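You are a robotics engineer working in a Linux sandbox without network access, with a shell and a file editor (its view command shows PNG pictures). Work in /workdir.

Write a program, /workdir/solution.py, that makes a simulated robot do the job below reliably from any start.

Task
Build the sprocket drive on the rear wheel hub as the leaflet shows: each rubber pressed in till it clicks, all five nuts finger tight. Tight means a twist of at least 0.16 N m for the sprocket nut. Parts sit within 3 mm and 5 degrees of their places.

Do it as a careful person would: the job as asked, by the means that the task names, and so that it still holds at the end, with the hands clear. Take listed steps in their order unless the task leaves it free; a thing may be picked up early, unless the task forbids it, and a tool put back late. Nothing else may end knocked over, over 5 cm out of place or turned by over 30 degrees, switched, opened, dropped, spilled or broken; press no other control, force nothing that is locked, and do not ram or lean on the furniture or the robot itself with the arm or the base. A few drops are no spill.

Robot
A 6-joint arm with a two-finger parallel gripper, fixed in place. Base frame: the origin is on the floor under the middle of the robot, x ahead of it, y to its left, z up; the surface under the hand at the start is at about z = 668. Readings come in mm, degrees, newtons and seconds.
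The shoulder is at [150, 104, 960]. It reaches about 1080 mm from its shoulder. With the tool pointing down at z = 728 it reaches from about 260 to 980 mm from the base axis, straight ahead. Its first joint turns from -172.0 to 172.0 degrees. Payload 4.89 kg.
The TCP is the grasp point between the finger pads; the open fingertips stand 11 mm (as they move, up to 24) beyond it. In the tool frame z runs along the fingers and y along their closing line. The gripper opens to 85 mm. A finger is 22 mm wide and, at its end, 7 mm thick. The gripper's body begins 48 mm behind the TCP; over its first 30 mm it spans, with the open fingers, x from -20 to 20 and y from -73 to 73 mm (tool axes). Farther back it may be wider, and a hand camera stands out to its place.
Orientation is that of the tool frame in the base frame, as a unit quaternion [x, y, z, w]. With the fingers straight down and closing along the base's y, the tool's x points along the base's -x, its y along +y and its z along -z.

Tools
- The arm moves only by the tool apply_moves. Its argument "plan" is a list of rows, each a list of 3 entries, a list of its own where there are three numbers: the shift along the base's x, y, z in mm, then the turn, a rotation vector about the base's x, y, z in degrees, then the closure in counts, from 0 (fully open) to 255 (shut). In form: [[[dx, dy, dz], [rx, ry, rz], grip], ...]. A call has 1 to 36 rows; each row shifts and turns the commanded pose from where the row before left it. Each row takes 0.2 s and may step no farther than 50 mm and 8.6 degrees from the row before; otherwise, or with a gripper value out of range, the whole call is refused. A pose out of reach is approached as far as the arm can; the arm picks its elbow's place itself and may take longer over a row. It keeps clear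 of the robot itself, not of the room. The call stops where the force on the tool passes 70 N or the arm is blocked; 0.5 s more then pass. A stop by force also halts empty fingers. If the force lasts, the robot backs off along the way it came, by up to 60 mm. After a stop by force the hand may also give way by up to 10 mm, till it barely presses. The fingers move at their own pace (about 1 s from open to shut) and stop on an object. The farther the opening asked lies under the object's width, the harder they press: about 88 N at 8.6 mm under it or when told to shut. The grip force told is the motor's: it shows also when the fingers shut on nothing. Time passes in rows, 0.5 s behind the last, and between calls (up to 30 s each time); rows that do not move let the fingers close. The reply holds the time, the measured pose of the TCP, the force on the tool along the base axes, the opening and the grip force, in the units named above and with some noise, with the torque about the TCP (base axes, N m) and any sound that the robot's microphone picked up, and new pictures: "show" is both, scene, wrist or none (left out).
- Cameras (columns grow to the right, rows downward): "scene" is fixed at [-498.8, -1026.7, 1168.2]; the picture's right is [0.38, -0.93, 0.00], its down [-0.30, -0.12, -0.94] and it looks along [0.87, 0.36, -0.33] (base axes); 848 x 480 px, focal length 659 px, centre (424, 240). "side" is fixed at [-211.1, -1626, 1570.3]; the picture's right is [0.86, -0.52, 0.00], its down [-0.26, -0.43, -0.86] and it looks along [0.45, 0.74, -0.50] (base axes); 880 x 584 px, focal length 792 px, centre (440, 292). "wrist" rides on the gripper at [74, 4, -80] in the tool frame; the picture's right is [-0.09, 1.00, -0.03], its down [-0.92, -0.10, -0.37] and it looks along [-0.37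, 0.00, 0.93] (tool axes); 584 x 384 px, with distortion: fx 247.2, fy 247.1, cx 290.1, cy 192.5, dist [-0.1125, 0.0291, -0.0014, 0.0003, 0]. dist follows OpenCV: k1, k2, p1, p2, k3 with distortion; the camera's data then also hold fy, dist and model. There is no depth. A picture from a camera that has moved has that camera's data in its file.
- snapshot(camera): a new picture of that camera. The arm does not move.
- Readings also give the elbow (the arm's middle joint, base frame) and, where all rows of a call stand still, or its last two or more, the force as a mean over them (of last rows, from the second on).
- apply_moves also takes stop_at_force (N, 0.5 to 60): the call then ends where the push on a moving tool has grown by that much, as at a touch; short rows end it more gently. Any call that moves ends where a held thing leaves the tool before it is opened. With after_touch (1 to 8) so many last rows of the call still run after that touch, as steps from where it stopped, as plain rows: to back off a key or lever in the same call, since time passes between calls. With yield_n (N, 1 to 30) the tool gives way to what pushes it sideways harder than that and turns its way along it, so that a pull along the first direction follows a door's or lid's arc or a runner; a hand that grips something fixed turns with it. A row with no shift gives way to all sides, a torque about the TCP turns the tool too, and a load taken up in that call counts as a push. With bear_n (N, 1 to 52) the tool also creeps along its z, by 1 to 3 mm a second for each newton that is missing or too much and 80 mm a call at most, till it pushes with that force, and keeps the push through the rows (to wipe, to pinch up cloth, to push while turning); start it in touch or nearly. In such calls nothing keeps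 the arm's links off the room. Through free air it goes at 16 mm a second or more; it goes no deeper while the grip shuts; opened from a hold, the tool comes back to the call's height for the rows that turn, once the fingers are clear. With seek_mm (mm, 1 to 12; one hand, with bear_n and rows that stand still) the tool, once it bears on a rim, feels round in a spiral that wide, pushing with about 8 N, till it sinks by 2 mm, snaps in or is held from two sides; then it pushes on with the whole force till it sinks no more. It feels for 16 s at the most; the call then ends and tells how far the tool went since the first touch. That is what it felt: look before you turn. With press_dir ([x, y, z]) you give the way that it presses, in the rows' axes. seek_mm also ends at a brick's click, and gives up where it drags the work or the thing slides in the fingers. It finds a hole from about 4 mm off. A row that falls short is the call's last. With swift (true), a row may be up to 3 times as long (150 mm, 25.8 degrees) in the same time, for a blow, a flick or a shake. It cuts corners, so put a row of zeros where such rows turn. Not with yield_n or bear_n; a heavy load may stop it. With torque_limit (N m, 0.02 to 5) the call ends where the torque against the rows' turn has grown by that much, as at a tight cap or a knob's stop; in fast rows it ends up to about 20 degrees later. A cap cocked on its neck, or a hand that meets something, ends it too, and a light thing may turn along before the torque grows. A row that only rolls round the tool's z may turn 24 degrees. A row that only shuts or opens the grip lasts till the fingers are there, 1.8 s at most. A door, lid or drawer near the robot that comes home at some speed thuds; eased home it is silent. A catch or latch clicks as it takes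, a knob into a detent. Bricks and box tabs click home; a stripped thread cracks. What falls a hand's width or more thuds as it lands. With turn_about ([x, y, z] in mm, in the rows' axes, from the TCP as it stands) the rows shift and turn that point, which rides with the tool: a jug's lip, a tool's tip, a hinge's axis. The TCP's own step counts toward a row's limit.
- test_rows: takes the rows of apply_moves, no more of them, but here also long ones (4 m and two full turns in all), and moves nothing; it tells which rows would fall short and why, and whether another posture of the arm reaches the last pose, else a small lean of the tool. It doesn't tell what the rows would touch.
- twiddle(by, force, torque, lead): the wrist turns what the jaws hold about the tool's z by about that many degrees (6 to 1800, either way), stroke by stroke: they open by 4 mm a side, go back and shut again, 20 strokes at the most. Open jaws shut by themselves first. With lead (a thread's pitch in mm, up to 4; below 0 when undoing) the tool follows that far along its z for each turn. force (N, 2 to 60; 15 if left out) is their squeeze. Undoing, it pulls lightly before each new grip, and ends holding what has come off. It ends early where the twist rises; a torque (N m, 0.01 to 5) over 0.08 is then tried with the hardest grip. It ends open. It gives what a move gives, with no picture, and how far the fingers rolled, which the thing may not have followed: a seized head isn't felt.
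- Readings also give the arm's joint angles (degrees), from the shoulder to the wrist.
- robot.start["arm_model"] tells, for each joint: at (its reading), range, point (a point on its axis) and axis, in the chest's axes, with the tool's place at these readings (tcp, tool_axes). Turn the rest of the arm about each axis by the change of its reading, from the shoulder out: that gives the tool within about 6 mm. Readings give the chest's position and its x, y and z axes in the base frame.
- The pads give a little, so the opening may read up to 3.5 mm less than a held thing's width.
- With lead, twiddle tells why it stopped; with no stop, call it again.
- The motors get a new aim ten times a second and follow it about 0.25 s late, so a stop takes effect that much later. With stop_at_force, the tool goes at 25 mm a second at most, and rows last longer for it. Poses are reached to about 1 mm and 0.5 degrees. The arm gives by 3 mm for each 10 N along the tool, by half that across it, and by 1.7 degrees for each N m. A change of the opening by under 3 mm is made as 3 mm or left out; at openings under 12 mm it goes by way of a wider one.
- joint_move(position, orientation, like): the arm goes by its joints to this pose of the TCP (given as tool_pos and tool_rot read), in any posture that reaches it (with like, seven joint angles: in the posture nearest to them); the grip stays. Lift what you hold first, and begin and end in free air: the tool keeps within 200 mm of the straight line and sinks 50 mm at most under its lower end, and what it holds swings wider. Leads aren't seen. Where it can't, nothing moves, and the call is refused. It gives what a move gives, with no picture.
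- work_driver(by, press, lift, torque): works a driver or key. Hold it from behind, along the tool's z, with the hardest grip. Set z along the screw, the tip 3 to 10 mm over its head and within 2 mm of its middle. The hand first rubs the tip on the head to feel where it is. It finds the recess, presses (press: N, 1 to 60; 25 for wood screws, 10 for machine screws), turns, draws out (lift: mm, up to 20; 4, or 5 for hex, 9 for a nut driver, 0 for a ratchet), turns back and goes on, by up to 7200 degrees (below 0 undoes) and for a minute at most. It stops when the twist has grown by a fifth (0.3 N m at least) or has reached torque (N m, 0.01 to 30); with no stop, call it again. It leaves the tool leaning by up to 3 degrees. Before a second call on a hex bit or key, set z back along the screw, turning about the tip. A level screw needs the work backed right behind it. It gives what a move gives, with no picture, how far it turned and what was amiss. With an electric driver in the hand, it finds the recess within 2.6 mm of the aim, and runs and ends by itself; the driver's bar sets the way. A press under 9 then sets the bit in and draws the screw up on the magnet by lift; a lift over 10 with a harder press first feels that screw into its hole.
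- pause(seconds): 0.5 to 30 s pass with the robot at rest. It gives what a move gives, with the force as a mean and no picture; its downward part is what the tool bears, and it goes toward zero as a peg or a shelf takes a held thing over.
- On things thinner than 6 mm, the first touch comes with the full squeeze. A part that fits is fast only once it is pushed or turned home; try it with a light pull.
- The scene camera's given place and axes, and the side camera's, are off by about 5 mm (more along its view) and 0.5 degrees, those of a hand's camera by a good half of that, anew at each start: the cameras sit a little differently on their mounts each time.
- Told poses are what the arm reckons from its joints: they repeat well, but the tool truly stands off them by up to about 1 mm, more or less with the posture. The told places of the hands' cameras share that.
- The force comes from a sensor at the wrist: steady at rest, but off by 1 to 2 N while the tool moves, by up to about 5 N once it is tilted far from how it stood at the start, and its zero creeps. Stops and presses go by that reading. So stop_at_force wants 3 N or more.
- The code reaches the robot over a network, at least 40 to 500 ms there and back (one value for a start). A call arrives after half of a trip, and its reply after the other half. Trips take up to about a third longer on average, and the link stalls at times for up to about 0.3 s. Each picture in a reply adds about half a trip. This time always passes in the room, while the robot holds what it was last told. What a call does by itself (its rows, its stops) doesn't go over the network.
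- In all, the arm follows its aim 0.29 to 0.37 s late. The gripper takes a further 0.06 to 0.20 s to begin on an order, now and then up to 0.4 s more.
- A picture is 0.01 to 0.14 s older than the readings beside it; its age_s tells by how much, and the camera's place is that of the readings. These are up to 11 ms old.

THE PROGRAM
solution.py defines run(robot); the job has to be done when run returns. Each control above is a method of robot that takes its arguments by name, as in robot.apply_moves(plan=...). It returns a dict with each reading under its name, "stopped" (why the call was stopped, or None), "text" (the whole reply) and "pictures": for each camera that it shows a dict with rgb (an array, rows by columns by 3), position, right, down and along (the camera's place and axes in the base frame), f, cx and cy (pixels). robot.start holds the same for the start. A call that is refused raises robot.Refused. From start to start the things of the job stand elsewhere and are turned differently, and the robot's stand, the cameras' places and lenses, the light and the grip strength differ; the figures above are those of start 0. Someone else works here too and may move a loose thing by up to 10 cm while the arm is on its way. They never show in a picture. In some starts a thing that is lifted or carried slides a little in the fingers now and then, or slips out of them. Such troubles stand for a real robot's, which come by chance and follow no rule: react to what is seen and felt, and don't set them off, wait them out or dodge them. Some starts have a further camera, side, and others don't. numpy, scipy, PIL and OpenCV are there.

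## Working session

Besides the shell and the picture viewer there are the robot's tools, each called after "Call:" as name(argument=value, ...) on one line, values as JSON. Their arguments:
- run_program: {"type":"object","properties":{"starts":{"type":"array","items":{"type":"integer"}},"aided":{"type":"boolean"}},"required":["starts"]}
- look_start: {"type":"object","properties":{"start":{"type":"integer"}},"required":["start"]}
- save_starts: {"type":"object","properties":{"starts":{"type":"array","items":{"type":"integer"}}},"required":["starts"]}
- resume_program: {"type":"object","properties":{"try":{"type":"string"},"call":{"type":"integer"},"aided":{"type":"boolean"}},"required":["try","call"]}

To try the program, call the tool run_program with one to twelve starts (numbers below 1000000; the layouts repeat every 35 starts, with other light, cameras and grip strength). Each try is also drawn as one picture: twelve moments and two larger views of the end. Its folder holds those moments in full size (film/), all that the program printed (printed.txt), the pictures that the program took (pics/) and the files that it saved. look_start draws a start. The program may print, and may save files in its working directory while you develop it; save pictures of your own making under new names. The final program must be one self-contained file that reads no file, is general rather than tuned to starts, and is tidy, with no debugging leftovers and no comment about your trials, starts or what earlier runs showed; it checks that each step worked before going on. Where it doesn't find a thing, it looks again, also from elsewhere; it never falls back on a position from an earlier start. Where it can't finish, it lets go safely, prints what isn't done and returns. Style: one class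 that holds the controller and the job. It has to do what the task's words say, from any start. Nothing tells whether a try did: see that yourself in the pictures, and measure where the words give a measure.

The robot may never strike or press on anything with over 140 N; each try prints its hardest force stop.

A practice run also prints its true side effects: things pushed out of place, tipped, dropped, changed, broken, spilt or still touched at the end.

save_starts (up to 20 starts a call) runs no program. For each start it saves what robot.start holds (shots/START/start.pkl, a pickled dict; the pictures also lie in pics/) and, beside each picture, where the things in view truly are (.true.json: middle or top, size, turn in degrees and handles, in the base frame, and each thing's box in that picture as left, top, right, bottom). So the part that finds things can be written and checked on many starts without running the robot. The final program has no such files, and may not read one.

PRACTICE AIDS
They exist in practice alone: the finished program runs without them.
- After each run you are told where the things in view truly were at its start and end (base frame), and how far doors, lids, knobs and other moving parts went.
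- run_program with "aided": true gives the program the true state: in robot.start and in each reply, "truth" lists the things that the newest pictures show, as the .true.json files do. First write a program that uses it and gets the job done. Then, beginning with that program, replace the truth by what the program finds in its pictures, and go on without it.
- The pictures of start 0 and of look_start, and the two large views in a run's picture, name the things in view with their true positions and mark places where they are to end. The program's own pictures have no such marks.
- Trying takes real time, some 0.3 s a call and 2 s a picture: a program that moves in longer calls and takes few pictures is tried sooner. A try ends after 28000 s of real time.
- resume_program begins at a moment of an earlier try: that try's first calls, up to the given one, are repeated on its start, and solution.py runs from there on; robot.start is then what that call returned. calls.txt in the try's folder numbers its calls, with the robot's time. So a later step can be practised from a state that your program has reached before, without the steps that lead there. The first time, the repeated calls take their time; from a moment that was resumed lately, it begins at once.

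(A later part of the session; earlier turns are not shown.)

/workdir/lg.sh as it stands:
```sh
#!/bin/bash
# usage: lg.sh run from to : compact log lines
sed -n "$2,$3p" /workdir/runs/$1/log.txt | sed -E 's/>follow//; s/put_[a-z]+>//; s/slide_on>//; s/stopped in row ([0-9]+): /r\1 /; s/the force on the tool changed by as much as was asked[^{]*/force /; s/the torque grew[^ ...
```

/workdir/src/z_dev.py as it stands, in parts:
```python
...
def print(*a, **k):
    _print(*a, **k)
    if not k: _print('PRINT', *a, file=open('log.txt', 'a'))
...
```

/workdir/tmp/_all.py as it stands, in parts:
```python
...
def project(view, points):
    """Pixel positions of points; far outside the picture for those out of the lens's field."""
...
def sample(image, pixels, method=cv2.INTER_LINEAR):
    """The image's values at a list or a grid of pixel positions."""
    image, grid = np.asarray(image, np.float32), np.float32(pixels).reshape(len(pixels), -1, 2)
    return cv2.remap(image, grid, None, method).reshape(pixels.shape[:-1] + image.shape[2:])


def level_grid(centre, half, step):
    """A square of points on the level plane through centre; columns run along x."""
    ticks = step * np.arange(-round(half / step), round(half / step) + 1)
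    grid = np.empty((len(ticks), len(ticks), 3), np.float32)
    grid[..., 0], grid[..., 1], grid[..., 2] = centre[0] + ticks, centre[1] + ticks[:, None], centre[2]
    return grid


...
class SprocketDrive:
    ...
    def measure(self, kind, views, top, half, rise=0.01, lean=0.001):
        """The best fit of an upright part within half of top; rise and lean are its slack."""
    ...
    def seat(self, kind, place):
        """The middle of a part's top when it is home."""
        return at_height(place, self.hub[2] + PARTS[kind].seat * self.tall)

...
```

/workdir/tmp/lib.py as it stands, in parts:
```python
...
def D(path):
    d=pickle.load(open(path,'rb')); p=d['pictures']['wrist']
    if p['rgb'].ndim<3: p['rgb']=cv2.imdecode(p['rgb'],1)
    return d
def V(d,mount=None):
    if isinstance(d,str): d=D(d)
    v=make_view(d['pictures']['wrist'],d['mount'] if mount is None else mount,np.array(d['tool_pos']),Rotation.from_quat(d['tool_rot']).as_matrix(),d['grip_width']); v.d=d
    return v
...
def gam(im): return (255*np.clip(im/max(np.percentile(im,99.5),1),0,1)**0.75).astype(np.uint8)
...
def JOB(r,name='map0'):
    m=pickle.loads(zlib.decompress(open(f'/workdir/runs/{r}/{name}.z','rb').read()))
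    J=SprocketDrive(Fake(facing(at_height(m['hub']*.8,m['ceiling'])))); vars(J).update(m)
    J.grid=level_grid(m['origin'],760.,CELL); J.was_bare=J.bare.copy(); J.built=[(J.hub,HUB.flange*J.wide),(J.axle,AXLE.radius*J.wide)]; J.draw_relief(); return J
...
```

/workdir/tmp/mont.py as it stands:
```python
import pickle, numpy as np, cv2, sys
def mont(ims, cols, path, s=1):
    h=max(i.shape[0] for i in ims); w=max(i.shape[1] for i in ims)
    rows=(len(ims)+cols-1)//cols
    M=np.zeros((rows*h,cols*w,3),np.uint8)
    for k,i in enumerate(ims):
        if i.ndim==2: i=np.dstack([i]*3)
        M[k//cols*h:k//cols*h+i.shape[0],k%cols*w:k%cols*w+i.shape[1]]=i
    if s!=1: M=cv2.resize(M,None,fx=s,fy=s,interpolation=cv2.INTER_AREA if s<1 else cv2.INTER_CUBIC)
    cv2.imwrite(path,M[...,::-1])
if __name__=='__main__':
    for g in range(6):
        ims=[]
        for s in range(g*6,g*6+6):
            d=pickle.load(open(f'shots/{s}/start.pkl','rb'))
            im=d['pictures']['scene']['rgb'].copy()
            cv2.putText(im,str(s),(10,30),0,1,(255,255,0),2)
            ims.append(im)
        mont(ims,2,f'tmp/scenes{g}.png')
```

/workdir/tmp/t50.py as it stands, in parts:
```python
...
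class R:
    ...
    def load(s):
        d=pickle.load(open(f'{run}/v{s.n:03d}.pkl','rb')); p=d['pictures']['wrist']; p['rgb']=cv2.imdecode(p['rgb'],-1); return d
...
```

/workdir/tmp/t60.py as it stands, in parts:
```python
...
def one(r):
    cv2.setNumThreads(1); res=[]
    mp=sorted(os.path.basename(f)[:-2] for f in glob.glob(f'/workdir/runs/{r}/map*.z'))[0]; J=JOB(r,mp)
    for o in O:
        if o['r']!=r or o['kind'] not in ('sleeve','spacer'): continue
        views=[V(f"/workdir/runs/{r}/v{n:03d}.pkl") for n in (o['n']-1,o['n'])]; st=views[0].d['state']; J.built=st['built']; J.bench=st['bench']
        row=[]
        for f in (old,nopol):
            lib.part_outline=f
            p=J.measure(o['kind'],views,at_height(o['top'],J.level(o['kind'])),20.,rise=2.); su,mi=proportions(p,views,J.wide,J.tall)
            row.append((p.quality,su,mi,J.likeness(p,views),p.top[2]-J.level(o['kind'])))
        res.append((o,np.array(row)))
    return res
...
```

```bash
cd /workdir && grep "^   survey" runs/017_start6/log.txt; awk '/^[0-9]+ t[0-9]+/{t=substr($2,2)+0} t>=1660 && t<=1820' runs/017_start6/log.txt | sed -E 's/>follow//; s/put_[a-z]+>//; s/slide_on>//; s/stopped in row ([0-9]+): /r\1 /; s/the force on the tool changed by as much as was asked[^{]*/force /; s/the torque grew[^{]*/torque /; s/  +/ /g; s/^[0-9]+ //; s/take>(locate>visit>)?//' | grep -v "settle\|measure\|likeness" | cut -c1-150
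```

```text
   survey [ 768.86 -381.74  787.3 ] 0.9927689846710678 1.051022574938855 715.8327778424444 [ 3.53  3.17 -5.07 -0.34 -0.06  0.1 ]
t1661 tighten>grip d[-16.66 50.44 50.4 ] j135.3 F[0.7, 0.3, 0.3] T[-0.08, 0.13, -0.02] w26.1 f0.0 
t1663 press_home>press>travel d[-19.36 48.94 86.6 ] j136.2 F[0.7, 0.1, -0.2] T[-0.03, 0.1, 0.0] w26.1 f0.0 
t1665 press_home>press>travel d[-18.46 49.54 74.1 ] j134.3 F[0.8, 0.2, 0.6] T[-0.02, 0.13, 0.01] w0.0 f31.3 
t1669 press_home>press>feel d[-17.96 49.34 61.7 ] j134.3 F[1.1, -0.2, 1.7] T[-0.04, 0.16, -0.02] w0.0 f31.9 STOP r10 force 
t1671 press_home>press>rise d[-17.86 49.64 66.5 ] j134.3 F[0.9, 0.4, -0.1] T[-0.07, 0.13, -0.01] w0.0 f31.4 
 excess 0.3 clicked False
t1675 look_round>travel d[ -99.46 -206.06 80.3 ] j84.9 F[0.9, 0.6, 0.5] T[-0.1, 0.12, -0.01] w85.0 f0.0 
 look v115 look_round>look
t1681 look_round>travel d[ -99.36 -205.96 80. ] j-84.9 F[0.7, 0.0, 0.4] T[-0.02, 0.12, 0.0] w85.0 f0.0 
 look v116 look_round>look
t1686 pick>travel d[ -98.66 -206.56 -0.3 ] j-133.8 F[0.8, 0.3, 0.5] T[-0.04, 0.12, -0.01] w41.0 f0.0 
 look v117 pick>look
t1697 pick>seize>feel d[ -98.66 -205.76 -46.2 ] j-133.7 F[0.6, 0.2, 0.7] T[-0.04, 0.1, 0.0] w28.9 f0.0 
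t1699 pick>seize>grip d[ -98.66 -205.76 -46.1 ] j-133.7 F[0.7, 0.3, 0.3] T[-0.05, 0.11, 0.0] w16.8 f41.7 
t1702 hover_over>travel d[-14.56 -51.26 72.5 ] j-150.3 F[1.1, -0.3, 0.3] T[0.02, 0.17, 0.0] w16.8 f42.1 
 look v118 hover_over>look
t1710 start_nut>feel d[-13.66 -51.16 60.5 ] j-150.3 F[0.7, -0.3, 0.8] T[-0.03, 0.13, 0.01] w16.8 f41.6 STOP r11 force 
t1714 start_nut>stroke d[-13.06 -51.46 59. ] j149.9 F[-0.3, -0.2, 3.4] T[0.06, 0.12, 0.01] w16.8 f41.9 
t1716 start_nut>rise d[-13.16 -50.46 60.7 ] j149.7 F[0.7, 3.4, -6.6] T[-0.17, 0.16, 0.0] w16.8 f41.0 
t1718 start_nut>rise d[-13.66 -51.06 59.9 ] j149.5 F[0.6, 2.9, -2.2] T[0.04, 0.05, 0.0] w16.8 f41.8 
t1719 tighten>grip d[-13.76 -51.56 60.5 ] j149.6 F[0.7, 0.6, -0.1] T[-0.11, 0.12, -0.01] w26.1 f0.1 
t1724 tighten>stroke d[-12.96 -50.16 59.9 ] j-150.2 F[1.2, 0.5, 0.0] T[-0.08, 0.18, -0.01] w26.1 f0.1 
t1725 tighten>grip d[-13.66 -50.26 59.3 ] j-150.2 F[-1.9, -0.9, 0.1] T[-0.03, 0.12, -0.02] w16.8 f41.5 
t1729 tighten>stroke d[-13.56 -50.66 58. ] j150.1 F[-3.6, 1.4, 0.2] T[-0.05, 0.17, 0.01] w16.8 f41.9 
t1731 tighten>grip d[-13.56 -50.56 58.1 ] j150.2 F[0.6, 0.5, 0.5] T[-0.08, 0.1, -0.01] w26.1 f0.1 
t1735 tighten>stroke d[-12.66 -50.16 58.1 ] j-150.6 F[0.9, 0.5, 0.4] T[-0.1, 0.12, 0.01] w26.1 f0.1 
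t1737 tighten>grip d[-13.36 -50.66 59.2 ] j-150.6 F[-1.4, -0.6, 0.5] T[-0.03, 0.22, 0.0] w16.8 f41.7 
t1741 tighten>stroke d[-13.36 -50.86 58. ] j150.0 F[-3.1, -0.6, 3.3] T[-0.08, 0.24, 0.02] w16.8 f41.4 
t1742 tighten>grip d[-13.46 -50.76 58.1 ] j150.2 F[0.4, 0.4, 0.6] T[-0.07, 0.07, 0.0] w26.1 f0.1 
t1746 tighten>stroke d[-11.96 -50.16 55.6 ] j-150.6 F[0.5, 0.2, 0.5] T[-0.08, 0.08, 0.0] w26.1 f0.1 
t1748 tighten>grip d[-13.16 -50.66 55.8 ] j-150.6 F[-2.3, -0.9, 0.4] T[-0.01, 0.21, 0.01] w16.8 f41.8 
t1752 tighten>stroke d[-13.16 -50.66 54.7 ] j149.9 F[-3.7, -0.9, 0.3] T[-0.27, 0.21, 0.02] w16.8 f42.1 
t1754 tighten>grip d[-13.16 -50.56 54.7 ] j150.1 F[0.7, 0.3, -0.2] T[-0.05, 0.12, 0.0] w26.1 f0.1 
t1758 tighten>stroke d[-12.86 -49.76 56.3 ] j-150.7 F[0.8, 0.2, 0.2] T[-0.03, 0.11, 0.0] w26.1 f0.1 
t1760 tighten>grip d[-13.26 -50.16 56.4 ] j-150.6 F[-1.6, -0.3, 0.3] T[-0.1, 0.19, -0.01] w16.8 f41.2 
t1764 tighten>stroke d[-13.46 -50.96 54.9 ] j150.0 F[-3.1, -0.8, 3.2] T[-0.1, 0.13, 0.0] w16.8 f42.2 
t1766 tighten>grip d[-13.56 -50.96 54.9 ] j150.2 F[0.4, 0.3, 0.4] T[-0.07, 0.06, 0.01] w26.1 f0.0 
t1770 tighten>stroke d[-12.06 -49.86 53.9 ] j-150.9 F[0.7, 0.2, 0.2] T[-0.06, 0.1, 0.0] w26.1 f0.0 
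t1772 tighten>grip d[-13.36 -50.56 54.1 ] j-150.9 F[-1.9, -0.8, 0.2] T[-0.04, 0.16, -0.01] w16.8 f41.5 
t1780 tighten>stroke d[-13.16 -50.96 53.4 ] j107.1 F[-3.3, -1.0, 0.2] T[-0.13, 0.13, 0.01] w16.8 f42.1 
t1782 tighten>stroke d[-13.26 -50.66 53.3 ] j149.8 F[-2.8, -1.6, 0.3] T[-0.13, 0.14, 0.01] w16.8 f42.2 
t1784 tighten>grip d[-13.36 -50.66 53.2 ] j149.9 F[0.7, 0.3, 0.4] T[-0.07, 0.11, 0.0] w26.1 f0.0 
t1788 tighten>stroke d[-12.26 -50.06 54.2 ] j-150.4 F[0.7, 0.2, 0.5] T[-0.07, 0.11, -0.01] w26.1 f0.1 
t1789 tighten>grip d[-13.46 -50.66 53.9 ] j-150.3 F[-2.0, -0.7, 0.7] T[-0.06, 0.18, 0.01] w16.8 f42.2 
t1796 tighten>stroke d[-13.06 -51.16 53.6 ] j50.8 F[0.7, -0.2, 0.2] T[-0.1, 0.08, -0.25] w16.8 f41.4 STOP r30 torque 
t1797 tighten>stroke d[-14.26 -50.26 53.3 ] j51.8 F[0.3, -2.2, 2.1] T[-0.17, 0.15, 0.02] w16.8 f41.7 
t1798 tighten>stroke d[-14.36 -50.26 53.3 ] j54.2 F[-3.7, -1.1, 4.0] T[-0.11, 0.3, 0.33] w17.2 f41.3 
t1800 tighten>stroke d[-13.96 -50.66 53. ] j56.5 F[-7.1, -0.1, 6.2] T[0.04, 0.26, 0.33] w17.2 f41.8 
t1801 tighten>stroke d[-13.76 -50.66 52.4 ] j58.6 F[-7.6, -1.7, 8.0] T[-0.07, 0.37, 0.38] w17.2 f41.7 
t1802 tighten>grip d[-13.06 -50.86 51.7 ] j58.5 F[0.8, 0.4, 0.7] T[-0.07, 0.12, 0.0] w26.1 f0.0 
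t1804 press_home>press>travel d[-11.36 -49.56 86.6 ] j59.4 F[1.0, 0.3, 0.1] T[-0.07, 0.15, -0.02] w26.1 f0.0 
t1806 press_home>press>travel d[-14.06 -50.86 75. ] j58.8 F[0.9, 0.3, 0.1] T[-0.08, 0.12, 0.0] w0.0 f32.1 
t1810 press_home>press>feel d[-13.76 -51.06 61.7 ] j58.8 F[0.6, 0.8, 2.4] T[-0.05, 0.11, 0.01] w0.0 f31.6 STOP r10 force 
t1812 press_home>press>rise d[-14.06 -51.16 66.6 ] j58.8 F[0.6, 0.5, 0.2] T[-0.09, 0.09, -0.01] w0.0 f32.5 
 excess 0.3 clicked False
t1815 look_round>travel d[-177.86 81.24 83.4 ] j84.8 F[1.1, 0.4, 0.1] T[-0.05, 0.14, 0.0] w85.0 f0.1 
 look v119 look_round>look
```

```bash
cd /workdir/tmp && cat > t61.py <<'EOF'
from lib import *
r='024_start163'; mp=sorted(glob.glob(f'/workdir/runs/{r}/map*.z'))[0].split('/')[-1][:-2]; J=JOB(r,mp); J.built=[]
P=J.seat('nut',J.hub+[-11.3,47,0]); ims=[]
for n in range(93,109):
    d=D(f'/workdir/runs/{r}/v{n:03d}.pkl'); v=V(d); px=project(v,P[None])[0]; print(n,d['clock'],px.round())
    if -5<px[0]<590 and -5<px[1]<390:
        g=level_grid(P,22,0.15); im=gam(sample(v.rgb,project(v,g),cv2.INTER_CUBIC))[::-1].copy(); p=J.measure('nut',[v],P,4.)
        cv2.putText(im,f"{n} t{d['clock']:.0f} a{p.angle%60:.0f} q{p.quality:.2f}",(3,15),0,0.5,(255,0,0),1); ims.append(im)
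mont(ims,6,'m.png',0.8)
EOF
python3 t61.py; ls ../runs/024_start163/film; sed -n 590,600p ../runs/024_start163/calls.txt | cut -c1-250; grep -n heard ../runs/024_start163/log.txt | cut -c1-60,150-260;  grep -n heard ../runs/017_start6/log.txt | sed -E 's/d\[.*\{/{/'
```

```text
93 1306.1 [446. 389.]
94 1313.1 [ -66. -677.]
95 1317.3 [-286. -545.]
96 1341.2 [295. 329.]
97 1454.5 [374. 381.]
98 1461.5 [ 186. -746.]
99 1465.6 [ 642. -695.]
100 1484.8 [401. 261.]
101 1599.0 [18. -6.]
102 1606.0 [442. 333.]
103 1610.9 [611. 401.]
104 1634.5 [241. 277.]
105 1752.8 [484. 404.]
106 1759.7 [-147. -637.]
107 1764.2 [ 138. -739.]
108 1786.1 [569. 203.]
00_0s.png
01_57s.png
02_100s.png
03_190s.png
04_311s.png
05_485s.png
06_682s.png
07_947s.png
08_1167s.png
09_1436s.png
10_1681s.png
11_2044s.png
590 1354.3 s apply_moves
591 1356.0 s apply_moves
592 1357.7 s apply_moves
593 1359.3 s apply_moves
594 1363.4 s apply_moves
595 1365.1 s apply_moves
596 1369.3 s apply_moves
597 1371.0 s apply_moves
598 1375.1 s apply_moves
599 1376.9 s apply_moves
600 1381.1 s apply_moves
122:112 t282 press_home>press>rise d[14.89 36.55 30.81] j59.
157:142 t344 press_home>press>rise d[-30.11  24.95  30.91] j
509:326 t742 press_home>press>rise d[-33.11 -20.25  30.81] j
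556:361 t821 press_home>press>rise d[  9.49 -37.55  30.91] j
602:401 t904 press_home>press>rise d[39.59 -3.55 30.71] j-50
263:201 t537 press_home>press>rise {'heard': 'snap'}
294:227 t590 press_home>press>rise {'heard': 'snap'}
344:269 t683 press_home>press>rise {'heard': 'snap'}
373:293 t732 press_home>press>rise {'heard': 'snap'}
403:318 t783 press_home>press>rise {'heard': 'snap'}
890:736 t1838 slide_on>hover_over>travel>follow {'heard': 'thud'}
```

View /workdir/tmp/m.png

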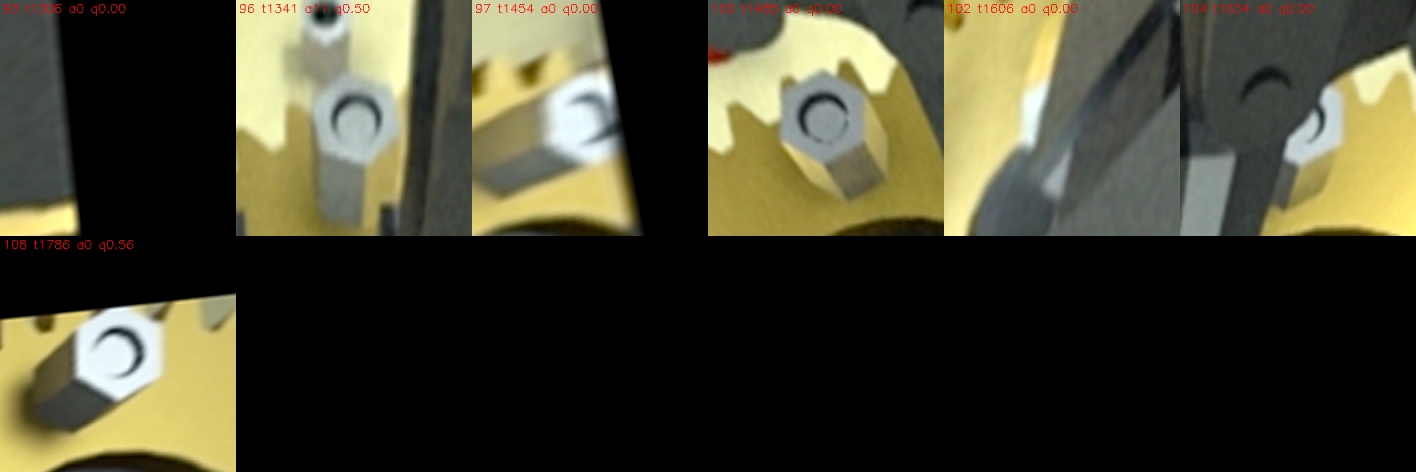

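```bash
cd /workdir; grep -n "excess" runs/024_start174/log.txt | head -8; n=$(grep -n "excess" runs/024_start174/log.txt | sed -n 2,6p | grep False | cut -d: -f1); ./lg.sh 024_start174 $((n-22)) $n | grep -v settle;  grep "snap" runs/024_start174/log.txt -B1 | sed -E 's/T\[.*\] w/w/' | cut -c1-140
```

```text
113:   excess 0.3 clicked False
152:   excess 0.3 clicked True
193:   excess -0.4 clicked False
225:   excess 0.3 clicked True
263:   excess 0.1 clicked True
300:   excess 0.4 clicked True
362:   excess -0.1 clicked False
391:   excess -0.4 clicked False
147 t356 insert>feel d[ 7.64 48.47 23.91] j119.0 F[1.5, 0.2, 0.8] T[0.02] w28.8 f59.2 
148 t358 insert>release>grip d[ 8.24 47.57 23.21] j119.4 F[0.2, -0.1, 0.1] T[0.02] w36.4 f0.0 
149 t360 press_home>press>travel d[ 7.34 47.27 54.81] j119.4 F[0.8, -0.2, -0.8] T[0.01] w36.4 f0.1 
150 t366 press_home>press>travel d[14.14 52.17 58.91] j-0.7 F[0.6, -0.3, -0.2] T[0.02] w0.0 f48.0 
155 t375 press_home>press>feel d[13.74 51.67 33.61] j-0.7 F[0.6, -0.3, 1.0] T[0.02] w0.0 f48.0 STOP r16 force 
156 t377 press_home>press>rise d[13.74 51.87 33.41] j-0.7 F[0.5, -0.4, 8.3] T[0.02] w0.0 f50.0 
157 t378 press_home>press>rise d[14.24 52.17 33.21] j-0.7 F[0.5, -0.6, 14.7] T[0.03] w0.0 f50.0 
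158 t380 press_home>press>rise d[14.64 52.57 32.61] j-0.7 F[2.9, 1.2, 20.8] T[0.03] w0.0 f49.7 
159 t382 press_home>press>rise d[14.64 52.57 32.41] j-0.7 F[2.7, 0.7, 27.5] T[0.03] w0.0 f49.3 
160 t384 press_home>press>rise d[14.54 52.57 32.11] j-0.6 F[1.3, -0.3, 35.6] T[0.03] w0.0 f50.2 
161 t385 press_home>press>rise d[14.54 52.57 32.11] j-0.7 F[-1.6, -2.7, 42.5] T[0.02] w0.0 f50.3 
162 t387 press_home>press>rise d[14.64 52.47 32.21] j-0.7 F[-2.6, -3.7, 50.4] T[0.03] w0.0 f49.5 
163 t389 press_home>press>rise d[14.64 52.37 32.21] j-0.7 F[-3.7, -4.4, 56.9] T[0.03] w0.0 f49.8 
164 t391 press_home>press>rise d[13.24 51.67 33.51] j-0.7 F[0.7, -0.5, 6.4] T[0.02] w0.0 f50.1 
 excess -0.4 clicked False
126 t312 press_home>press>rise d[46.94  6.77 32.91] j-154.0 F[-3.1, -2.8, 40.5] w0.0 f49.6  
127 t314 press_home>press>rise d[46.84  6.47 32.11] j-154.0 F[-5.1, -4.7, 47.0] w0.0 f50.0  {'heard': 'snap'}
--
189 t446 press_home>press>rise d[-41.86  22.17  33.41] j90.5 F[-4.4, -4.5, 33.6] w0.0 f50.3  
190 t448 press_home>press>rise d[-41.96  21.77  32.11] j90.4 F[-5.9, -7.1, 40.4] w0.0 f50.0  {'heard': 'snap'}
--
222 t516 press_home>press>rise d[-33.46 -33.83  33.11] j-33.1 F[-0.6, -1.3, 25.0] w0.0 f50.1  
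223 t517 press_home>press>rise d[-33.46 -34.03  31.91] j-33.1 F[-2.5, -3.1, 33.3] w0.0 f49.5  {'heard': 'snap'}
--
254 t579 press_home>press>rise d[ 21.84 -43.03  33.01] j74.1 F[-3.3, -2.9, 24.9] w0.0 f49.9  
255 t581 press_home>press>rise d[ 21.74 -43.23  32.21] j74.1 F[-4.9, -4.4, 32.0] w0.0 f49.3  {'heard': 'snap'}
```

```bash
cd /workdir && for s in 143 164; do n=$(grep -n "carrier would not go" runs/024_start$s/log.txt | cut -d: -f1); ./lg.sh 024_start$s $((n-52)) $((n+60)) | grep "feel\|measure\|PRINT\|grip\|excess" | cut -c1-130; echo; done
```

```text
245 t598 take>pick>seize>feel d[ 44. 273.94 -15.79] j87.6 F[-0.7, 0.1, 0.0] T[0.0] w51.2 f0.0 
246 t600 take>pick>seize>grip d[ 44.2 273.84 -15.69] j87.6 F[-0.2, -0.6, 1.3] T[0.04] w39.2 f85.5 
 measure carrier q0.69 d[ -0.17 0.61 108.77] a39.9 lean[-0.19 -0.76] 
252 t614 insert>feel d[ 0.1 -0.26 64.81] j75.8 F[-0.2, -0.3, -2.6] T[0.1] w38.8 f86.0 STOP r23 force 
254 t621 insert>feel d[ 0.1 -0.56 65.41] j76.3 F[0.4, -0.3, -2.5] T[0.09] w38.8 f85.8 STOP r23 force 
259 t632 insert>feel d[ 0.1 -0.46 65.31] j76.0 F[-0.1, 0.3, -3.2] T[0.06] w38.8 f86.2 STOP r23 force 
263 t641 insert>feel d[ 0.3 -0.16 65.71] j76.6 F[-1.1, -0.3, -3.5] T[0.08] w38.8 f85.7 STOP r23 force 
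268 t652 insert>feel d[-0.3 -0.46 63.81] j75.4 F[0.9, -1.0, -8.1] T[0.2] w38.8 f85.2 STOP r24 force 
273 t663 insert>feel d[ 0.5 -0.26 65.91] j76.6 F[-2.9, 1.6, -3.0] T[0.33] w38.8 f85.1 STOP r23 force 
278 t674 insert>feel d[ 0.1 0.24 65.01] j75.6 F[0.7, -1.7, -2.0] T[0.29] w38.8 f86.2 STOP r24 force 
283 t685 insert>feel d[-0. -0.56 66.11] j76.6 F[2.1, 1.2, -2.9] T[0.27] w38.8 f85.7 STOP r23 force 
287 t694 insert>feel d[ 0.4 -0.16 64.91] j75.5 F[-0.1, -1.2, -3.1] T[0.34] w38.8 f85.4 STOP r23 force 
292 t705 insert>feel d[-0.4 -0.06 66.11] j77.0 F[0.2, 0.2, -2.6] T[0.11] w38.8 f85.5 STOP r23 force 
PRINT Trying again: the carrier would not go into its place.
294 t714 feel d[-150.9 236.94 -15.39] j102.7 F[-0.2, -0.4, -3.1] T[0.0] w38.8 f86.2 STOP r18 force 
295 t716 release>grip d[-150.8 236.94 -15.39] j102.7 F[0.3, -0.3, -0.2] T[0.01] w48.4 f0.0 
 measure carrier q0.62 d[-150.25 237.26 -18.59] a36.4 
 measure carrier q0.61 d[-150.49 237.26 -18.96] a36.6 
306 t740 take>pick>seize>feel d[-150.5 237.04 -17.19] j-84.0 F[-0.3, 0.0, 0.4] T[0.01] w51.2 f0.0 
307 t742 take>pick>seize>grip d[-150.5 237.04 -17.19] j-84.0 F[-0.5, -0.2, -0.2] T[0.0] w39.6 f85.1 
 measure carrier q0.57 d[ 0.59 0.98 108.85] a41.4 lean[-0.12 -0.12] 
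313 t757 insert>feel d[ 0.3 0.34 45.71] j-112.0 F[0.4, -1.0, -2.6] T[0.01] w39.6 f85.9 STOP r32 force 
314 t759 insert>release>grip d[ 0.2 0.34 45.71] j-112.0 F[0.4, -0.7, 0.1] T[0.0] w48.0 f0.1 
319 t771 press_home>press>feel d[-0. -0.16 67.71] j-110.8 F[-0.8, -0.6, 1.1] T[0.0] w19.2 f0.1 STOP r23 force 
 excess -0.1 clicked False
 measure sprocket q0.11 d[ 85.91 -205.45 -62.1 ] a12.0 
 measure sprocket q0.77 d[ 85.66 -210.6 -51.76] a10.3 
 measure sprocket q0.75 d[ 85.76 -210.99 -52.32] a10.4 
332 t800 take>pick>seize>feel d[ 33.5 -193.36 -38.29] j83.7 F[-0.5, -0.4, 2.7] T[0.01] w45.6 f0.8 
333 t802 take>pick>seize>grip d[ 33.5 -193.16 -36.69] j83.6 F[-0.8, -0.1, 4.9] T[0.02] w34.4 f85.2 
 measure sprocket q0.92 d[ 0.24 -1.59 55.71] a39.5 lean[-0.13 -0.1 ] 
337 t812 insert>feel d[-53.4 -12.16 42.71] j63.4 F[0.3, 0.0, 1.0] T[0.0] w34.4 f85.6 STOP r15 force 
338 t813 insert>release>grip d[-53.6 -12.26 42.61] j63.4 F[-0.6, -0.2, -0.1] T[0.0] w43.6 f0.1 
342 t825 press_home>press>feel d[50.5 4.54 51.31] j-9.9 F[-1.1, -0.2, 1.2] T[0.0] w0.0 f68.5 STOP r17 force 

 measure carrier q0.74 d[ -9.83 254.09 -17.5 ] a5.5 
326 t714 take>pick>seize>feel d[ -9.63 254.22 -12.43] j86.5 F[0.1, -1.6, 0.5] T[0.0] w48.5 f0.1 
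327 t715 take>pick>seize>grip d[ -9.73 254.22 -12.43] j86.6 F[0.6, -1.3, 0.7] T[-0.03] w36.4 f31.7 
 measure carrier q0.63 d[ 0.38 -0.03 102.44] a47.0 lean[-0.35 0.05] 
334 t729 insert>feel d[ 0.47 0.12 67.27] j103.2 F[0.6, -0.2, -4.0] T[0.01] w35.5 f31.2 STOP r21 force 
339 t740 insert>feel d[ 0.17 0.32 66.97] j104.1 F[-0.3, -1.2, -1.9] T[-0.03] w35.5 f31.5 STOP r22 force 
341 t746 insert>feel d[ 0.27 0.02 67.07] j103.2 F[0.6, -0.1, -2.8] T[0.01] w35.5 f31.7 STOP r20 force 
345 t755 insert>feel d[ 0.57 0.62 66.47] j104.4 F[0.9, -1.5, -1.9] T[-0.05] w35.5 f31.5 STOP r23 force 
350 t765 insert>feel d[-0.33 0.12 67.07] j102.6 F[3.7, -1.4, -2.1] T[-0.02] w35.5 f31.9 STOP r23 force 
355 t773 insert>feel d[ 0.87 -0.28 93.37] j104.4 F[-1.0, -0.2, -5.1] T[-0.02] w35.5 f31.9 STOP r8 force 
360 t783 insert>feel d[-0.33 0.62 67.37] j102.6 F[0.4, -2.3, -1.4] T[0.0] w35.5 f31.5 STOP r23 force 
363 t791 insert>feel d[-0.33 -0.28 66.97] j104.4 F[0.8, 1.6, -4.1] T[-0.13] w35.5 f31.7 STOP r23 force 
366 t799 insert>feel d[ 0.37 0.12 67.27] j103.0 F[-2.2, -0.6, -1.2] T[-0.01] w35.5 f31.4 STOP r21 force 
370 t808 insert>feel d[-0.23 0.22 67.07] j104.3 F[0.9, -2.3, -1.6] T[-0.12] w35.5 f32.1 STOP r23 force 
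PRINT Trying again: the carrier would not go into its place.
372 t816 feel d[-194.43 -98.08 -11.23] j91.2 F[0.4, -1.0, -2.2] T[0.0] w35.5 f31.6 STOP r18 force 
373 t818 release>grip d[-194.43 -98.08 -11.23] j91.2 F[0.5, -1.3, 0.5] T[0.0] w45.2 f0.0 
 measure carrier q0.70 d[-194.91 -98.53 -17.38] a48.2 
 measure carrier q0.80 d[-194.74 -98.35 -17.49] a48.2 
381 t837 take>pick>seize>feel d[-194.93 -98.08 -14.23] j-86.7 F[0.8, -0.7, 0.6] T[0.0] w48.5 f0.1 
382 t839 take>pick>seize>grip d[-194.63 -98.28 -15.13] j-86.7 F[0.3, -0.7, 0.6] T[-0.01] w35.5 f32.3 
 measure carrier q0.71 d[ 0.54 -0.78 103.05] a44.4 lean[-0.32 -0.24] 
389 t855 insert>feel d[ 0.67 0.02 44.17] j-71.1 F[1.4, -1.0, -2.5] T[0.03] w35.5 f32.4 STOP r31 force 
390 t857 insert>release>grip d[ 0.67 0.12 44.17] j-71.1 F[0.9, -1.2, -0.3] T[0.01] w45.2 f0.0 
394 t867 press_home>press>feel d[-0.13 0.22 65.77] j-73.3 F[0.6, -0.8, 0.8] T[0.01] w18.4 f0.0 STOP r22 force 
 excess 0.3 clicked False
 measure sprocket q0.91 d[ 103.29 -153.19 -48.23] a20.9 
 measure sprocket q0.89 d[ 103.26 -153.21 -48.96] a21.0 
408 t902 take>pick>seize>feel d[ 53.97 -166.88 -35.73] j-158.8 F[2.0, -1.8, 1.0] T[-0.06] w42.8 f0.2 
409 t903 take>pick>seize>grip d[ 53.97 -166.98 -35.33] j-158.8 F[2.0, -1.4, 1.3] T[-0.07] w32.5 f31.4 
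 measure sprocket q0.79 d[ 2.16 0.77 54.54] a44.8 lean[ 0.63 -0.21] 
417 t922 insert>feel d[ 18.97 -47.08 44.17] j100.1 F[2.2, -0.7, 2.9] T[0.15] w32.5 f32.1 
418 t924 insert>release>grip d[ 18.97 -47.28 44.17] j100.2 F[2.2, -2.9, -2.3] T[0.17] w39.6 f0.0 
```

Call:
save_starts(starts=[174,163])

```text
shots/174: start.pkl, pics/000_scene.true.json, pics/000_wrist.true.json, pics/000_side.true.json
shots/163: start.pkl, pics/000_scene.true.json, pics/000_wrist.true.json, pics/000_side.true.json
```

```bash
cd /workdir && ./lg.sh 024_start163 160 510 | grep "feel\|hover_over>tr\|PRINT\|grip\|excess\|rise\|lying\|   survey" | cut -c1-130 | head -70; ./lg.sh 024_start174 153 172 | grep -v settle
```

```text
154 t371 take>pick>seize>feel d[-132.71 -79.55 -27.19] j80.9 F[-0.6, 0.2, 0.3] T[0.02] w34.4 f0.0 
155 t373 take>pick>seize>grip d[-132.71 -79.45 -27.19] j80.9 F[-0.6, 0.2, 0.4] T[0.02] w23.6 f31.2 
156 t376 hover_over>travel d[-32.81 -20.15 42.81] j91.6 F[-0.1, 0.0, -0.2] T[0.02] w23.6 f31.3 
159 t380 insert>feel d[-32.31 -19.65 28.81] j91.2 F[0.0, 2.1, 0.2] T[0.02] w23.6 f31.5 STOP r9 force 
164 t388 insert>feel d[-32.81 -20.05 29.51] j93.8 F[-0.2, 0.9, 0.6] T[0.02] w23.6 f31.1 STOP r9 force 
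169 t396 insert>feel d[-33.41 -20.85 29.71] j88.8 F[-0.3, 1.6, 0.6] T[0.01] w23.6 f30.6 STOP r9 force 
174 t404 insert>feel d[-32.61 -19.75 28.91] j95.1 F[0.2, 0.9, 1.5] T[0.01] w23.6 f31.3 STOP r9 force 
176 t408 insert>feel d[-33.71 -20.65 29.31] j87.3 F[0.4, 0.8, 0.9] T[0.01] w23.6 f30.9 STOP r9 force 
181 t417 insert>feel d[-32.41 -20.05 28.01] j96.3 F[-1.6, 9.2, 19.3] T[0.0] w23.6 f30.9 
182 t419 insert>release>grip d[-32.31 -19.95 27.91] j96.4 F[-0.4, 0.9, 0.1] T[0.01] w31.6 f0.1 
189 t432 press_home>press>feel d[-33.11 -20.65 44.11] j93.5 F[-0.3, 0.2, 1.2] T[0.02] w0.0 f21.5 STOP r10 force 
190 t433 press_home>press>rise d[-33.01 -20.85 43.71] j93.5 F[-2.0, 2.6, 11.4] T[0.01] w0.0 f20.7 
191 t435 press_home>press>rise d[-33.31 -20.45 49.71] j93.5 F[-0.3, 0.3, 0.1] T[0.0] w0.0 f25.5 
 excess 13.1 clicked False
195 t444 press_home>press>feel d[-33.51 -20.95 43.71] j92.9 F[0.0, 0.1, 1.1] T[0.01] w0.0 f21.3 STOP r10 force 
196 t445 press_home>press>rise d[-33.51 -21.05 43.51] j92.9 F[-1.7, 2.9, 11.0] T[0.0] w0.0 f20.7 
197 t447 press_home>press>rise d[-33.51 -21.15 43.51] j92.9 F[-2.2, 3.4, 13.8] T[0.0] w0.0 f20.8 
198 t449 press_home>press>rise d[-34.01 -20.85 48.51] j92.9 F[-0.6, 0.6, 0.3] T[-0.01] w0.0 f24.7 
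 excess 12.9 clicked False
PRINT The rubber is too high in its place.
205 t465 take>pick>seize>feel d[-33.41 -21.05 32.01] j89.8 F[-0.4, 0.4, 0.2] T[0.03] w43.6 f0.0 
206 t467 take>pick>seize>grip d[-33.41 -21.05 32.21] j89.8 F[-0.4, 0.2, 0.2] T[0.02] w22.8 f30.9 
207 t469 hover_over>travel d[-33.61 -20.85 43.31] j91.4 F[0.5, 0.8, 0.6] T[0.03] w22.8 f30.0 
210 t473 insert>feel d[-33.51 -20.85 32.21] j91.8 F[0.4, 0.4, 1.0] T[0.01] w22.8 f31.1 STOP r8 force 
212 t477 insert>feel d[-33.21 -20.95 31.91] j93.3 F[0.3, 0.0, 1.8] T[0.01] w22.8 f30.7 STOP r8 force 
217 t485 insert>feel d[-33.21 -20.55 31.41] j88.7 F[0.2, 0.6, 0.7] T[0.01] w22.8 f30.8 STOP r8 force 
222 t493 insert>feel d[-33.31 -20.65 31.21] j94.9 F[-0.2, 0.3, 1.9] T[0.01] w22.8 f30.7 STOP r9 force 
227 t501 insert>feel d[-33.61 -20.65 31.01] j87.1 F[-0.1, 0.5, 1.6] T[0.02] w22.8 f31.4 STOP r9 force 
229 t505 insert>feel d[-31.61 -20.45 31.81] j96.1 F[-0.5, 1.5, 1.3] T[0.01] w22.8 f30.4 STOP r9 force 
232 t510 insert>feel d[-33.51 -20.15 30.71] j86.5 F[0.0, 0.2, 1.3] T[0.02] w22.8 f30.6 STOP r9 force 
234 t515 insert>feel d[-33.41 -20.75 29.71] j97.0 F[-0.5, 0.8, 0.8] T[0.01] w22.8 f30.8 STOP r9 force 
239 t523 insert>feel d[-32.51 -20.55 30.11] j85.6 F[-0.3, 0.1, 1.2] T[0.02] w22.8 f31.1 STOP r9 force 
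243 t530 insert>feel d[-34.01 -20.55 29.51] j97.7 F[2.0, 3.3, 20.2] T[0.0] w22.8 f31.0 
PRINT Feeling for the rubber in its place: the rubber would not go into its place.
PRINT Trying again: the rubber slipped out of the fingers.
251 t548 press_home>press>feel d[-34.11 -20.85 24.21] j93.2 F[0.0, 0.7, 0.5] T[0.02] w0.0 f25.6 
252 t550 press_home>press>rise d[-34.21 -20.95 29.71] j93.2 F[-0.1, 0.1, 0.3] T[0.0] w0.0 f25.1 
 excess -6.4 clicked False
257 t561 press_home>press>feel d[-33.41 -20.55 24.31] j93.3 F[-0.2, 0.3, 1.1] T[0.02] w0.0 f25.2 
258 t563 press_home>press>rise d[-33.51 -20.45 30.41] j93.3 F[-0.1, 0.7, 0.0] T[-0.01] w0.0 f25.6 
 excess -6.3 clicked False
PRINT The rubber is not felt in its place.
 lying rubber (np.float64(0.5622284358563893), array([ 427.28, -448.59, 672.66]), np.float64(20.0))
293 t670 take>locate>stand_up>tip_over>seize>feel d[-141.11 -3.95 -34.99] j72.2 F[-1.0, -0.1, 2.0] T[-0.06] w34.4 f0.0 
294 t672 take>locate>stand_up>tip_over>seize>grip d[-141.11 -4.05 -34.99] j72.2 F[-0.9, -0.3, 2.4] T[-0.06] w23.6 f30.5 
296 t681 take>locate>stand_up>tip_over>put_down>feel d[-192.81 -18.25 -34.09] j57.6 F[-1.1, 0.1, 0.3] T[0.09] w23.6 f30.8 STOP r15
297 t682 take>locate>stand_up>tip_over>put_down>release>grip d[-192.81 -18.25 -34.09] j57.6 F[-1.0, 0.4, -0.3] T[0.11] w31.6 f0.1 
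305 t704 take>pick>seize>feel d[-198.31 -27.25 -24.59] j-81.2 F[-0.6, 1.0, 0.5] T[0.02] w34.4 f0.0 
306 t706 take>pick>seize>grip d[-198.41 -27.25 -24.59] j-81.2 F[-0.6, 0.7, 0.6] T[0.02] w22.8 f30.9 
307 t709 hover_over>travel d[-33.71 -19.95 45.31] j-88.7 F[-0.7, 0.7, 0.6] T[0.02] w22.8 f31.1 
313 t718 insert>feel d[-34.11 -20.55 24.11] j-88.8 F[-1.6, 1.8, 4.4] T[0.0] w22.8 f31.0 
314 t720 insert>release>grip d[-34.11 -20.65 24.21] j-88.8 F[-0.4, 0.5, 0.0] T[0.02] w31.9 f0.2 
321 t734 press_home>press>feel d[-33.41 -20.25 32.11] j-86.7 F[-0.4, 0.3, 1.1] T[0.01] w0.0 f24.9 STOP r15 force 
322 t735 press_home>press>rise d[-33.21 -20.55 32.01] j-86.7 F[-1.8, 2.3, 12.0] T[0.01] w0.0 f21.1 
323 t737 press_home>press>rise d[-33.11 -20.55 31.91] j-86.6 F[-3.6, 5.3, 21.0] T[0.0] w0.0 f20.7 
324 t739 press_home>press>rise d[-32.91 -20.45 31.81] j-86.7 F[-5.4, 8.2, 32.3] T[0.02] w0.0 f20.9 
325 t740 press_home>press>rise d[-32.91 -20.55 31.71] j-86.8 F[-5.8, 12.3, 43.8] T[0.02] w0.0 f21.4 
326 t742 press_home>press>rise d[-33.11 -20.25 30.81] j-86.6 F[-9.0, 12.8, 52.6] T[-0.01] w0.0 f21.2 {'heard': 'snap'}
327 t744 press_home>press>rise d[-33.31 -20.35 39.01] j-86.7 F[0.1, 0.9, 0.1] T[-0.03] w0.0 f25.4 
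129 t320 take>locate>visit>look_round>travel d[-186.36 -39.13 94.61] j-85.2 F[0.6, -0.4, -0.3] T[-0.01] w85.2 f0.1 
 look v041 take>locate>visit>look_round>look
131 t327 take>locate>visit>look_round>travel d[-185.96 -39.23 94.91] j85.1 F[0.6, -0.3, -0.2] T[0.0] w85.2 f0.0 
 look v042 take>locate>visit>look_round>look
 measure rubber q0.78 d[-187.75 -39.19 -46.03] a36.0 
 likeness rubber 0.73
133 t331 take>pick>travel d[-187.96 -39.83 11.51] j118.7 F[0.5, -0.6, 0.3] T[0.02] w51.2 f0.1 
 look v043 take>pick>look
 measure rubber q0.82 d[-187.64 -38.25 -44.28] a36.0 
139 t342 take>pick>seize>feel d[-188.06 -38.03 -31.79] j118.6 F[0.4, -0.2, 0.0] T[0.02] w40.0 f0.0 
140 t344 take>pick>seize>grip d[-188.06 -38.03 -31.49] j118.6 F[0.7, -0.1, 0.8] T[0.02] w25.2 f53.3 
141 t348 hover_over>travel d[ 8.34 47.67 47.01] j118.9 F[0.2, -0.2, 0.0] T[0.03] w28.0 f60.3 
 look v044 hover_over>look
 measure rubber q0.45 d[ 8.37 47.43 34.22] a12.0 
```

```bash
cd /workdir/tmp && python3 - <<'EOF'
import json,glob
for f in glob.glob('/workdir/shots/174/pics/*side.true.json'):
    for t in json.load(open(f))['things']:
        if t['name']=='cush rubber': print(t)
EOF
grep "seize>grip\|put_rubber>hover_over>travel" ../runs/024_start174/log.txt | head -12 | sed -E 's/d\[.*\] w/w/'
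cat > t63.py <<'EOF'
from lib import *
r='024_start174'; mp=sorted(glob.glob(f'/workdir/runs/{r}/map*.z'))[0].split('/')[-1][:-2]; J=JOB(r,mp); ims=[]
def crop(n,P,h=30):
    v=V(f'/workdir/runs/{r}/v{n:03d}.pkl'); g=level_grid(P,h,h/150); im=gam(sample(v.rgb,project(v,g),cv2.INTER_CUBIC))[::-1].copy(); cv2.putText(im,str(n),(3,15),0,0.5,(255,0,0),1); ims.append(im)
for n in (41,42,43): crop(n,J.hub+[-187.7,-38.5,-44.3])
crop(44,J.hub+[8.4,47.4,34.2])
for n in (48,52,56):crop(n,J.hub+[0,0,8],75)
mont(ims,4,'m.png',1)
EOF
python3 t63.py
```

```text
{'name': 'cush rubber', 'centre': [455.0, 574.0, 828.0], 'size': [29.0, 28.0, 25.0], 'yaw': -50.0, 'tilt': 0, 'foot_top_z': [815.0, 840.0], 'box': [422, 362, 433, 375]}
{'name': 'cush rubber', 'centre': [406.0, 307.0, 828.0], 'size': [29.0, 28.0, 25.0], 'yaw': -103.0, 'tilt': 0, 'foot_top_z': [815.0, 840.0], 'box': [346, 416, 357, 430]}
{'name': 'cush rubber', 'centre': [660.0, 358.0, 828.0], 'size': [29.0, 28.0, 25.0], 'yaw': 158.0, 'tilt': 0, 'foot_top_z': [815.0, 840.0], 'box': [433, 454, 444, 469]}
{'name': 'cush rubber', 'centre': [650.0, 460.0, 828.0], 'size': [29.0, 28.0, 25.0], 'yaw': 112.0, 'tilt': 0, 'foot_top_z': [815.0, 840.0], 'box': [454, 424, 465, 439]}
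{'name': 'cush rubber', 'centre': [435.0, 440.0, 828.0], 'size': [29.0, 28.0, 25.0], 'yaw': -145.0, 'tilt': 0, 'foot_top_z': [815.0, 840.0], 'box': [387, 389, 398, 402]}
82 t211 slide_on>take>pick>seize>grip w30.4 f59.5  
106 t275 put_rubber>take>pick>seize>grip w24.0 f56.3  
107 t279 put_rubber>hover_over>travel>follow w24.0 f55.9  
140 t344 put_rubber>take>pick>seize>grip w25.2 f53.3  
141 t348 put_rubber>hover_over>travel>follow w28.0 f60.3  
173 t414 put_rubber>take>pick>seize>grip w25.6 f50.2  
174 t419 put_rubber>hover_over>travel>follow w25.6 f50.3  
201 t475 put_rubber>take>pick>seize>grip w24.8 f50.4  
202 t480 put_rubber>hover_over>travel>follow w27.2 f60.2  
236 t546 put_rubber>take>pick>seize>grip w25.2 f48.2  
237 t550 put_rubber>hover_over>travel>follow w27.6 f59.9  
268 t616 make_room>pick>seize>grip w22.0 f59.9  
```

View /workdir/tmp/m.png

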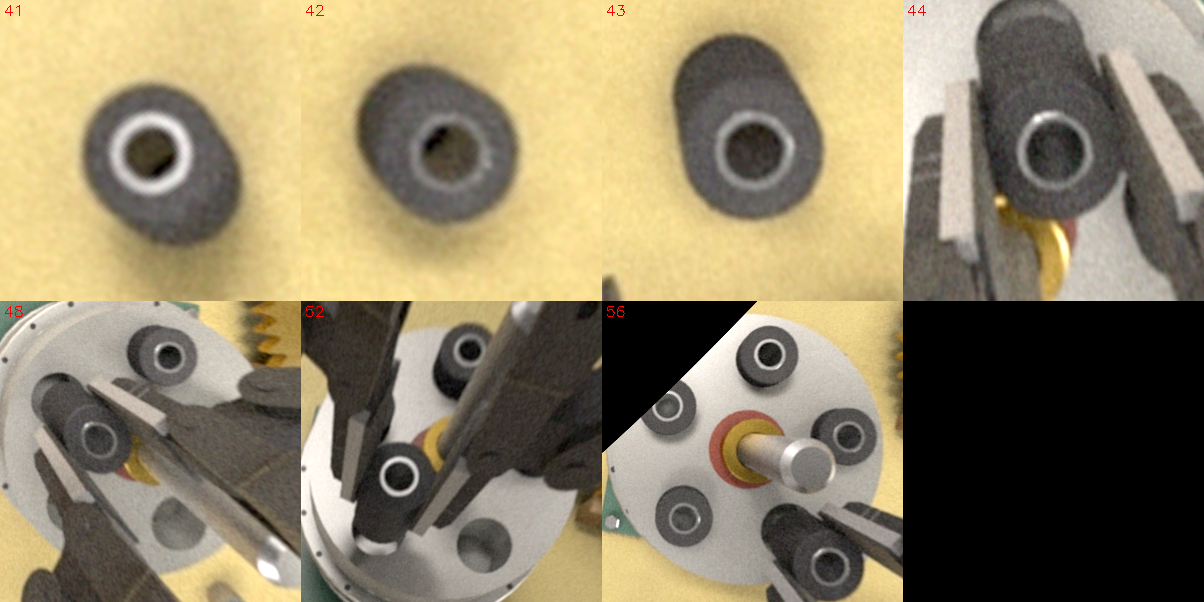

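```bash
cd /workdir && cat > ins.py <<'EOF'
import re,sys,glob,numpy as np
for r in sorted(sum([glob.glob(f'/workdir/runs/{a}*') for a in sys.argv[1:]],[])):
    out='';
    for l in open(r+'/log.txt'):
        g=re.match(r'(\d+) t(\d+) (\S+) d\[([^]]*)\] j(\S+) F(\[[^]]*\]) T(\[[^]]*\]) w(\S+) f(\S+)(.*)',l)
        if not g: continue
        z=float(g[4].split()[2]); F=eval(g[6])
        if 'put_rubber>hover_over' in g[3]: z0=z-10; out+=' |'
        if 'put_rubber>insert>feel' in g[3]: out+=f" {z0-z:.1f}"+('s' if 'STOP' in l else f'/{F[2]:.0f}')
        if 'snap' in l: out+=f' ({F[2]:.0f},{np.hypot(*F[:2]):.0f})'
    print(r.split('/')[-1][4:],out.replace('| |','|'))
EOF
python3 ins.py 021 022 024
```

```text
start121  | 12.5/6 (52,11) | 12.7/3 (34,6) | 15.1/2 (36,10) | 14.8/0 (37,8) | 12.7/5 (36,10)
start124  | 13.8/3 (25,5) | 14.4/-0 (17,3) | 12.5/4 (25,4) | 14.8/0 (24,3) | 2.2s 12.4/4 (16,1)
start130  | 2.4s 10.3/5 (23,5) | 10.4/6 (24,9) | 10.6/6 (17,5) | 12.1/2 (16,6) | 10.8/5 (15,5)
start131  | 11.2/6 (33,8) | 12.3/4 (26,7) | 13.5/3 (27,7) | 11.3/8 (26,7) | 2.5s 12.0/6 (43,12)
start132  | 11.1/6 (45,10) | 12.8/0 (48,13) | 11.7/5 (38,10) | 10.9/4 (38,11) | 13.1/1 (54,14)
start133  | 12.5/4 (17,2) | 12.6/4 (1,1) | 12.2/5 (17,3) | 11.5/5 (1,1) | 11.9/4 (1,1)
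start134  | 11.8/5 (32,7) | 11.8/5 (43,9) | 11.4/7 (34,8) | 13.4/4 (34,9) | 11.9/6 (23,4)
start135  | 10.8/8 (53,12) | 14.3/2 (47,12) | 14.5/2 (48,12) | 14.6/1 (47,10) | 3.0s 12.2/6 (53,11)
start137  | 11.4/1 (22,3) | 11.2/5 (14,2) | 12.3/2 (15,2) | 11.4/3 (15,4) | 3.7s 13.8/-0 (15,2)
start138  | 14.6/0 (32,0) | 15.0/0 (44,4) | 12.6/4 (45,6) | 13.3/5 (26,4) | 12.6/4 (24,2)
start139  | 11.0/5 (8,1) | 11.2/4 (13,2) | 13.0/2 (17,2) | 13.0/2 (16,1) | 11.0/4 (-0,1)
start140  | 12.6/2 (25,7) | 1.1s 1.3s 0.8s 12.0/3 (26,8) | 10.0/6 (16,5) | 9.8/5 (24,7) | 12.3/2 (23,7)
start143  | 12.7/5 (37,7) | 12.0/6 (37,8) | 2.0s 11.9/6 (29,6) | 2.4s 12.2/4 (29,8)
start145  | 10.7/6 (9,3) | 10.7/8 (-0,0) | 12.2/3 (10,2) | 10.7/6 (9,3) | 10.4/7 (9,2)
start143  | 12.4/3 (36,7) | 11.2/6 (37,8) | 11.3/6 (28,7) | 14.4/-0 (29,5) | 11.3/4 (37,8)
start149  | 11.6/5 (18,6) | 11.2/4 (9,2) | 10.5/8 (19,6) | 10.5/6 (18,3) | 11.7/5 (19,5)
start151  | 12.7/3 (23,5) | 13.0/6 (34,9) | 12.8/6 (34,7) | 14.4/1 (35,8) | 15.1/2 (34,8)
start158  | 12.9/3 (17,5) | 12.5/4 (28,7) | 13.9/0 (18,4) | 13.4/6 (29,8) | 12.8/4 (18,6)
start160 
start163  | 11.6/3 (52,16) | 11.5/4 (55,16) | 4.0s 3.3s 3.1s 3.9s 3.5s 4.8/19 | 1.1s 1.4s 1.9s 2.1s 2.3s 1.5s 2.6s 3.6s 3.2s 3.8/20 | 11.2/4 (53,16) | 9.1/7 (50,17) | 4.9s (55,17)
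start164  | 10.9/5 (23,5) | 13.2/3 (24,3) | 13.6/2 (34,8) | 3.5s 10.5/6 (24,5) | 4.0s 4.8s 2.7s 3.3s 3.6/18 1.6s 4.5/17 2.6/21 3.5s 7.8/11 (31,6)
start174  | 10.3/8 (47,7) | 13.1/1 | 11.0/5 (40,9) | 2.4s 1.6s 11.3/5 (33,4) | 12.4/2 (32,7)
```

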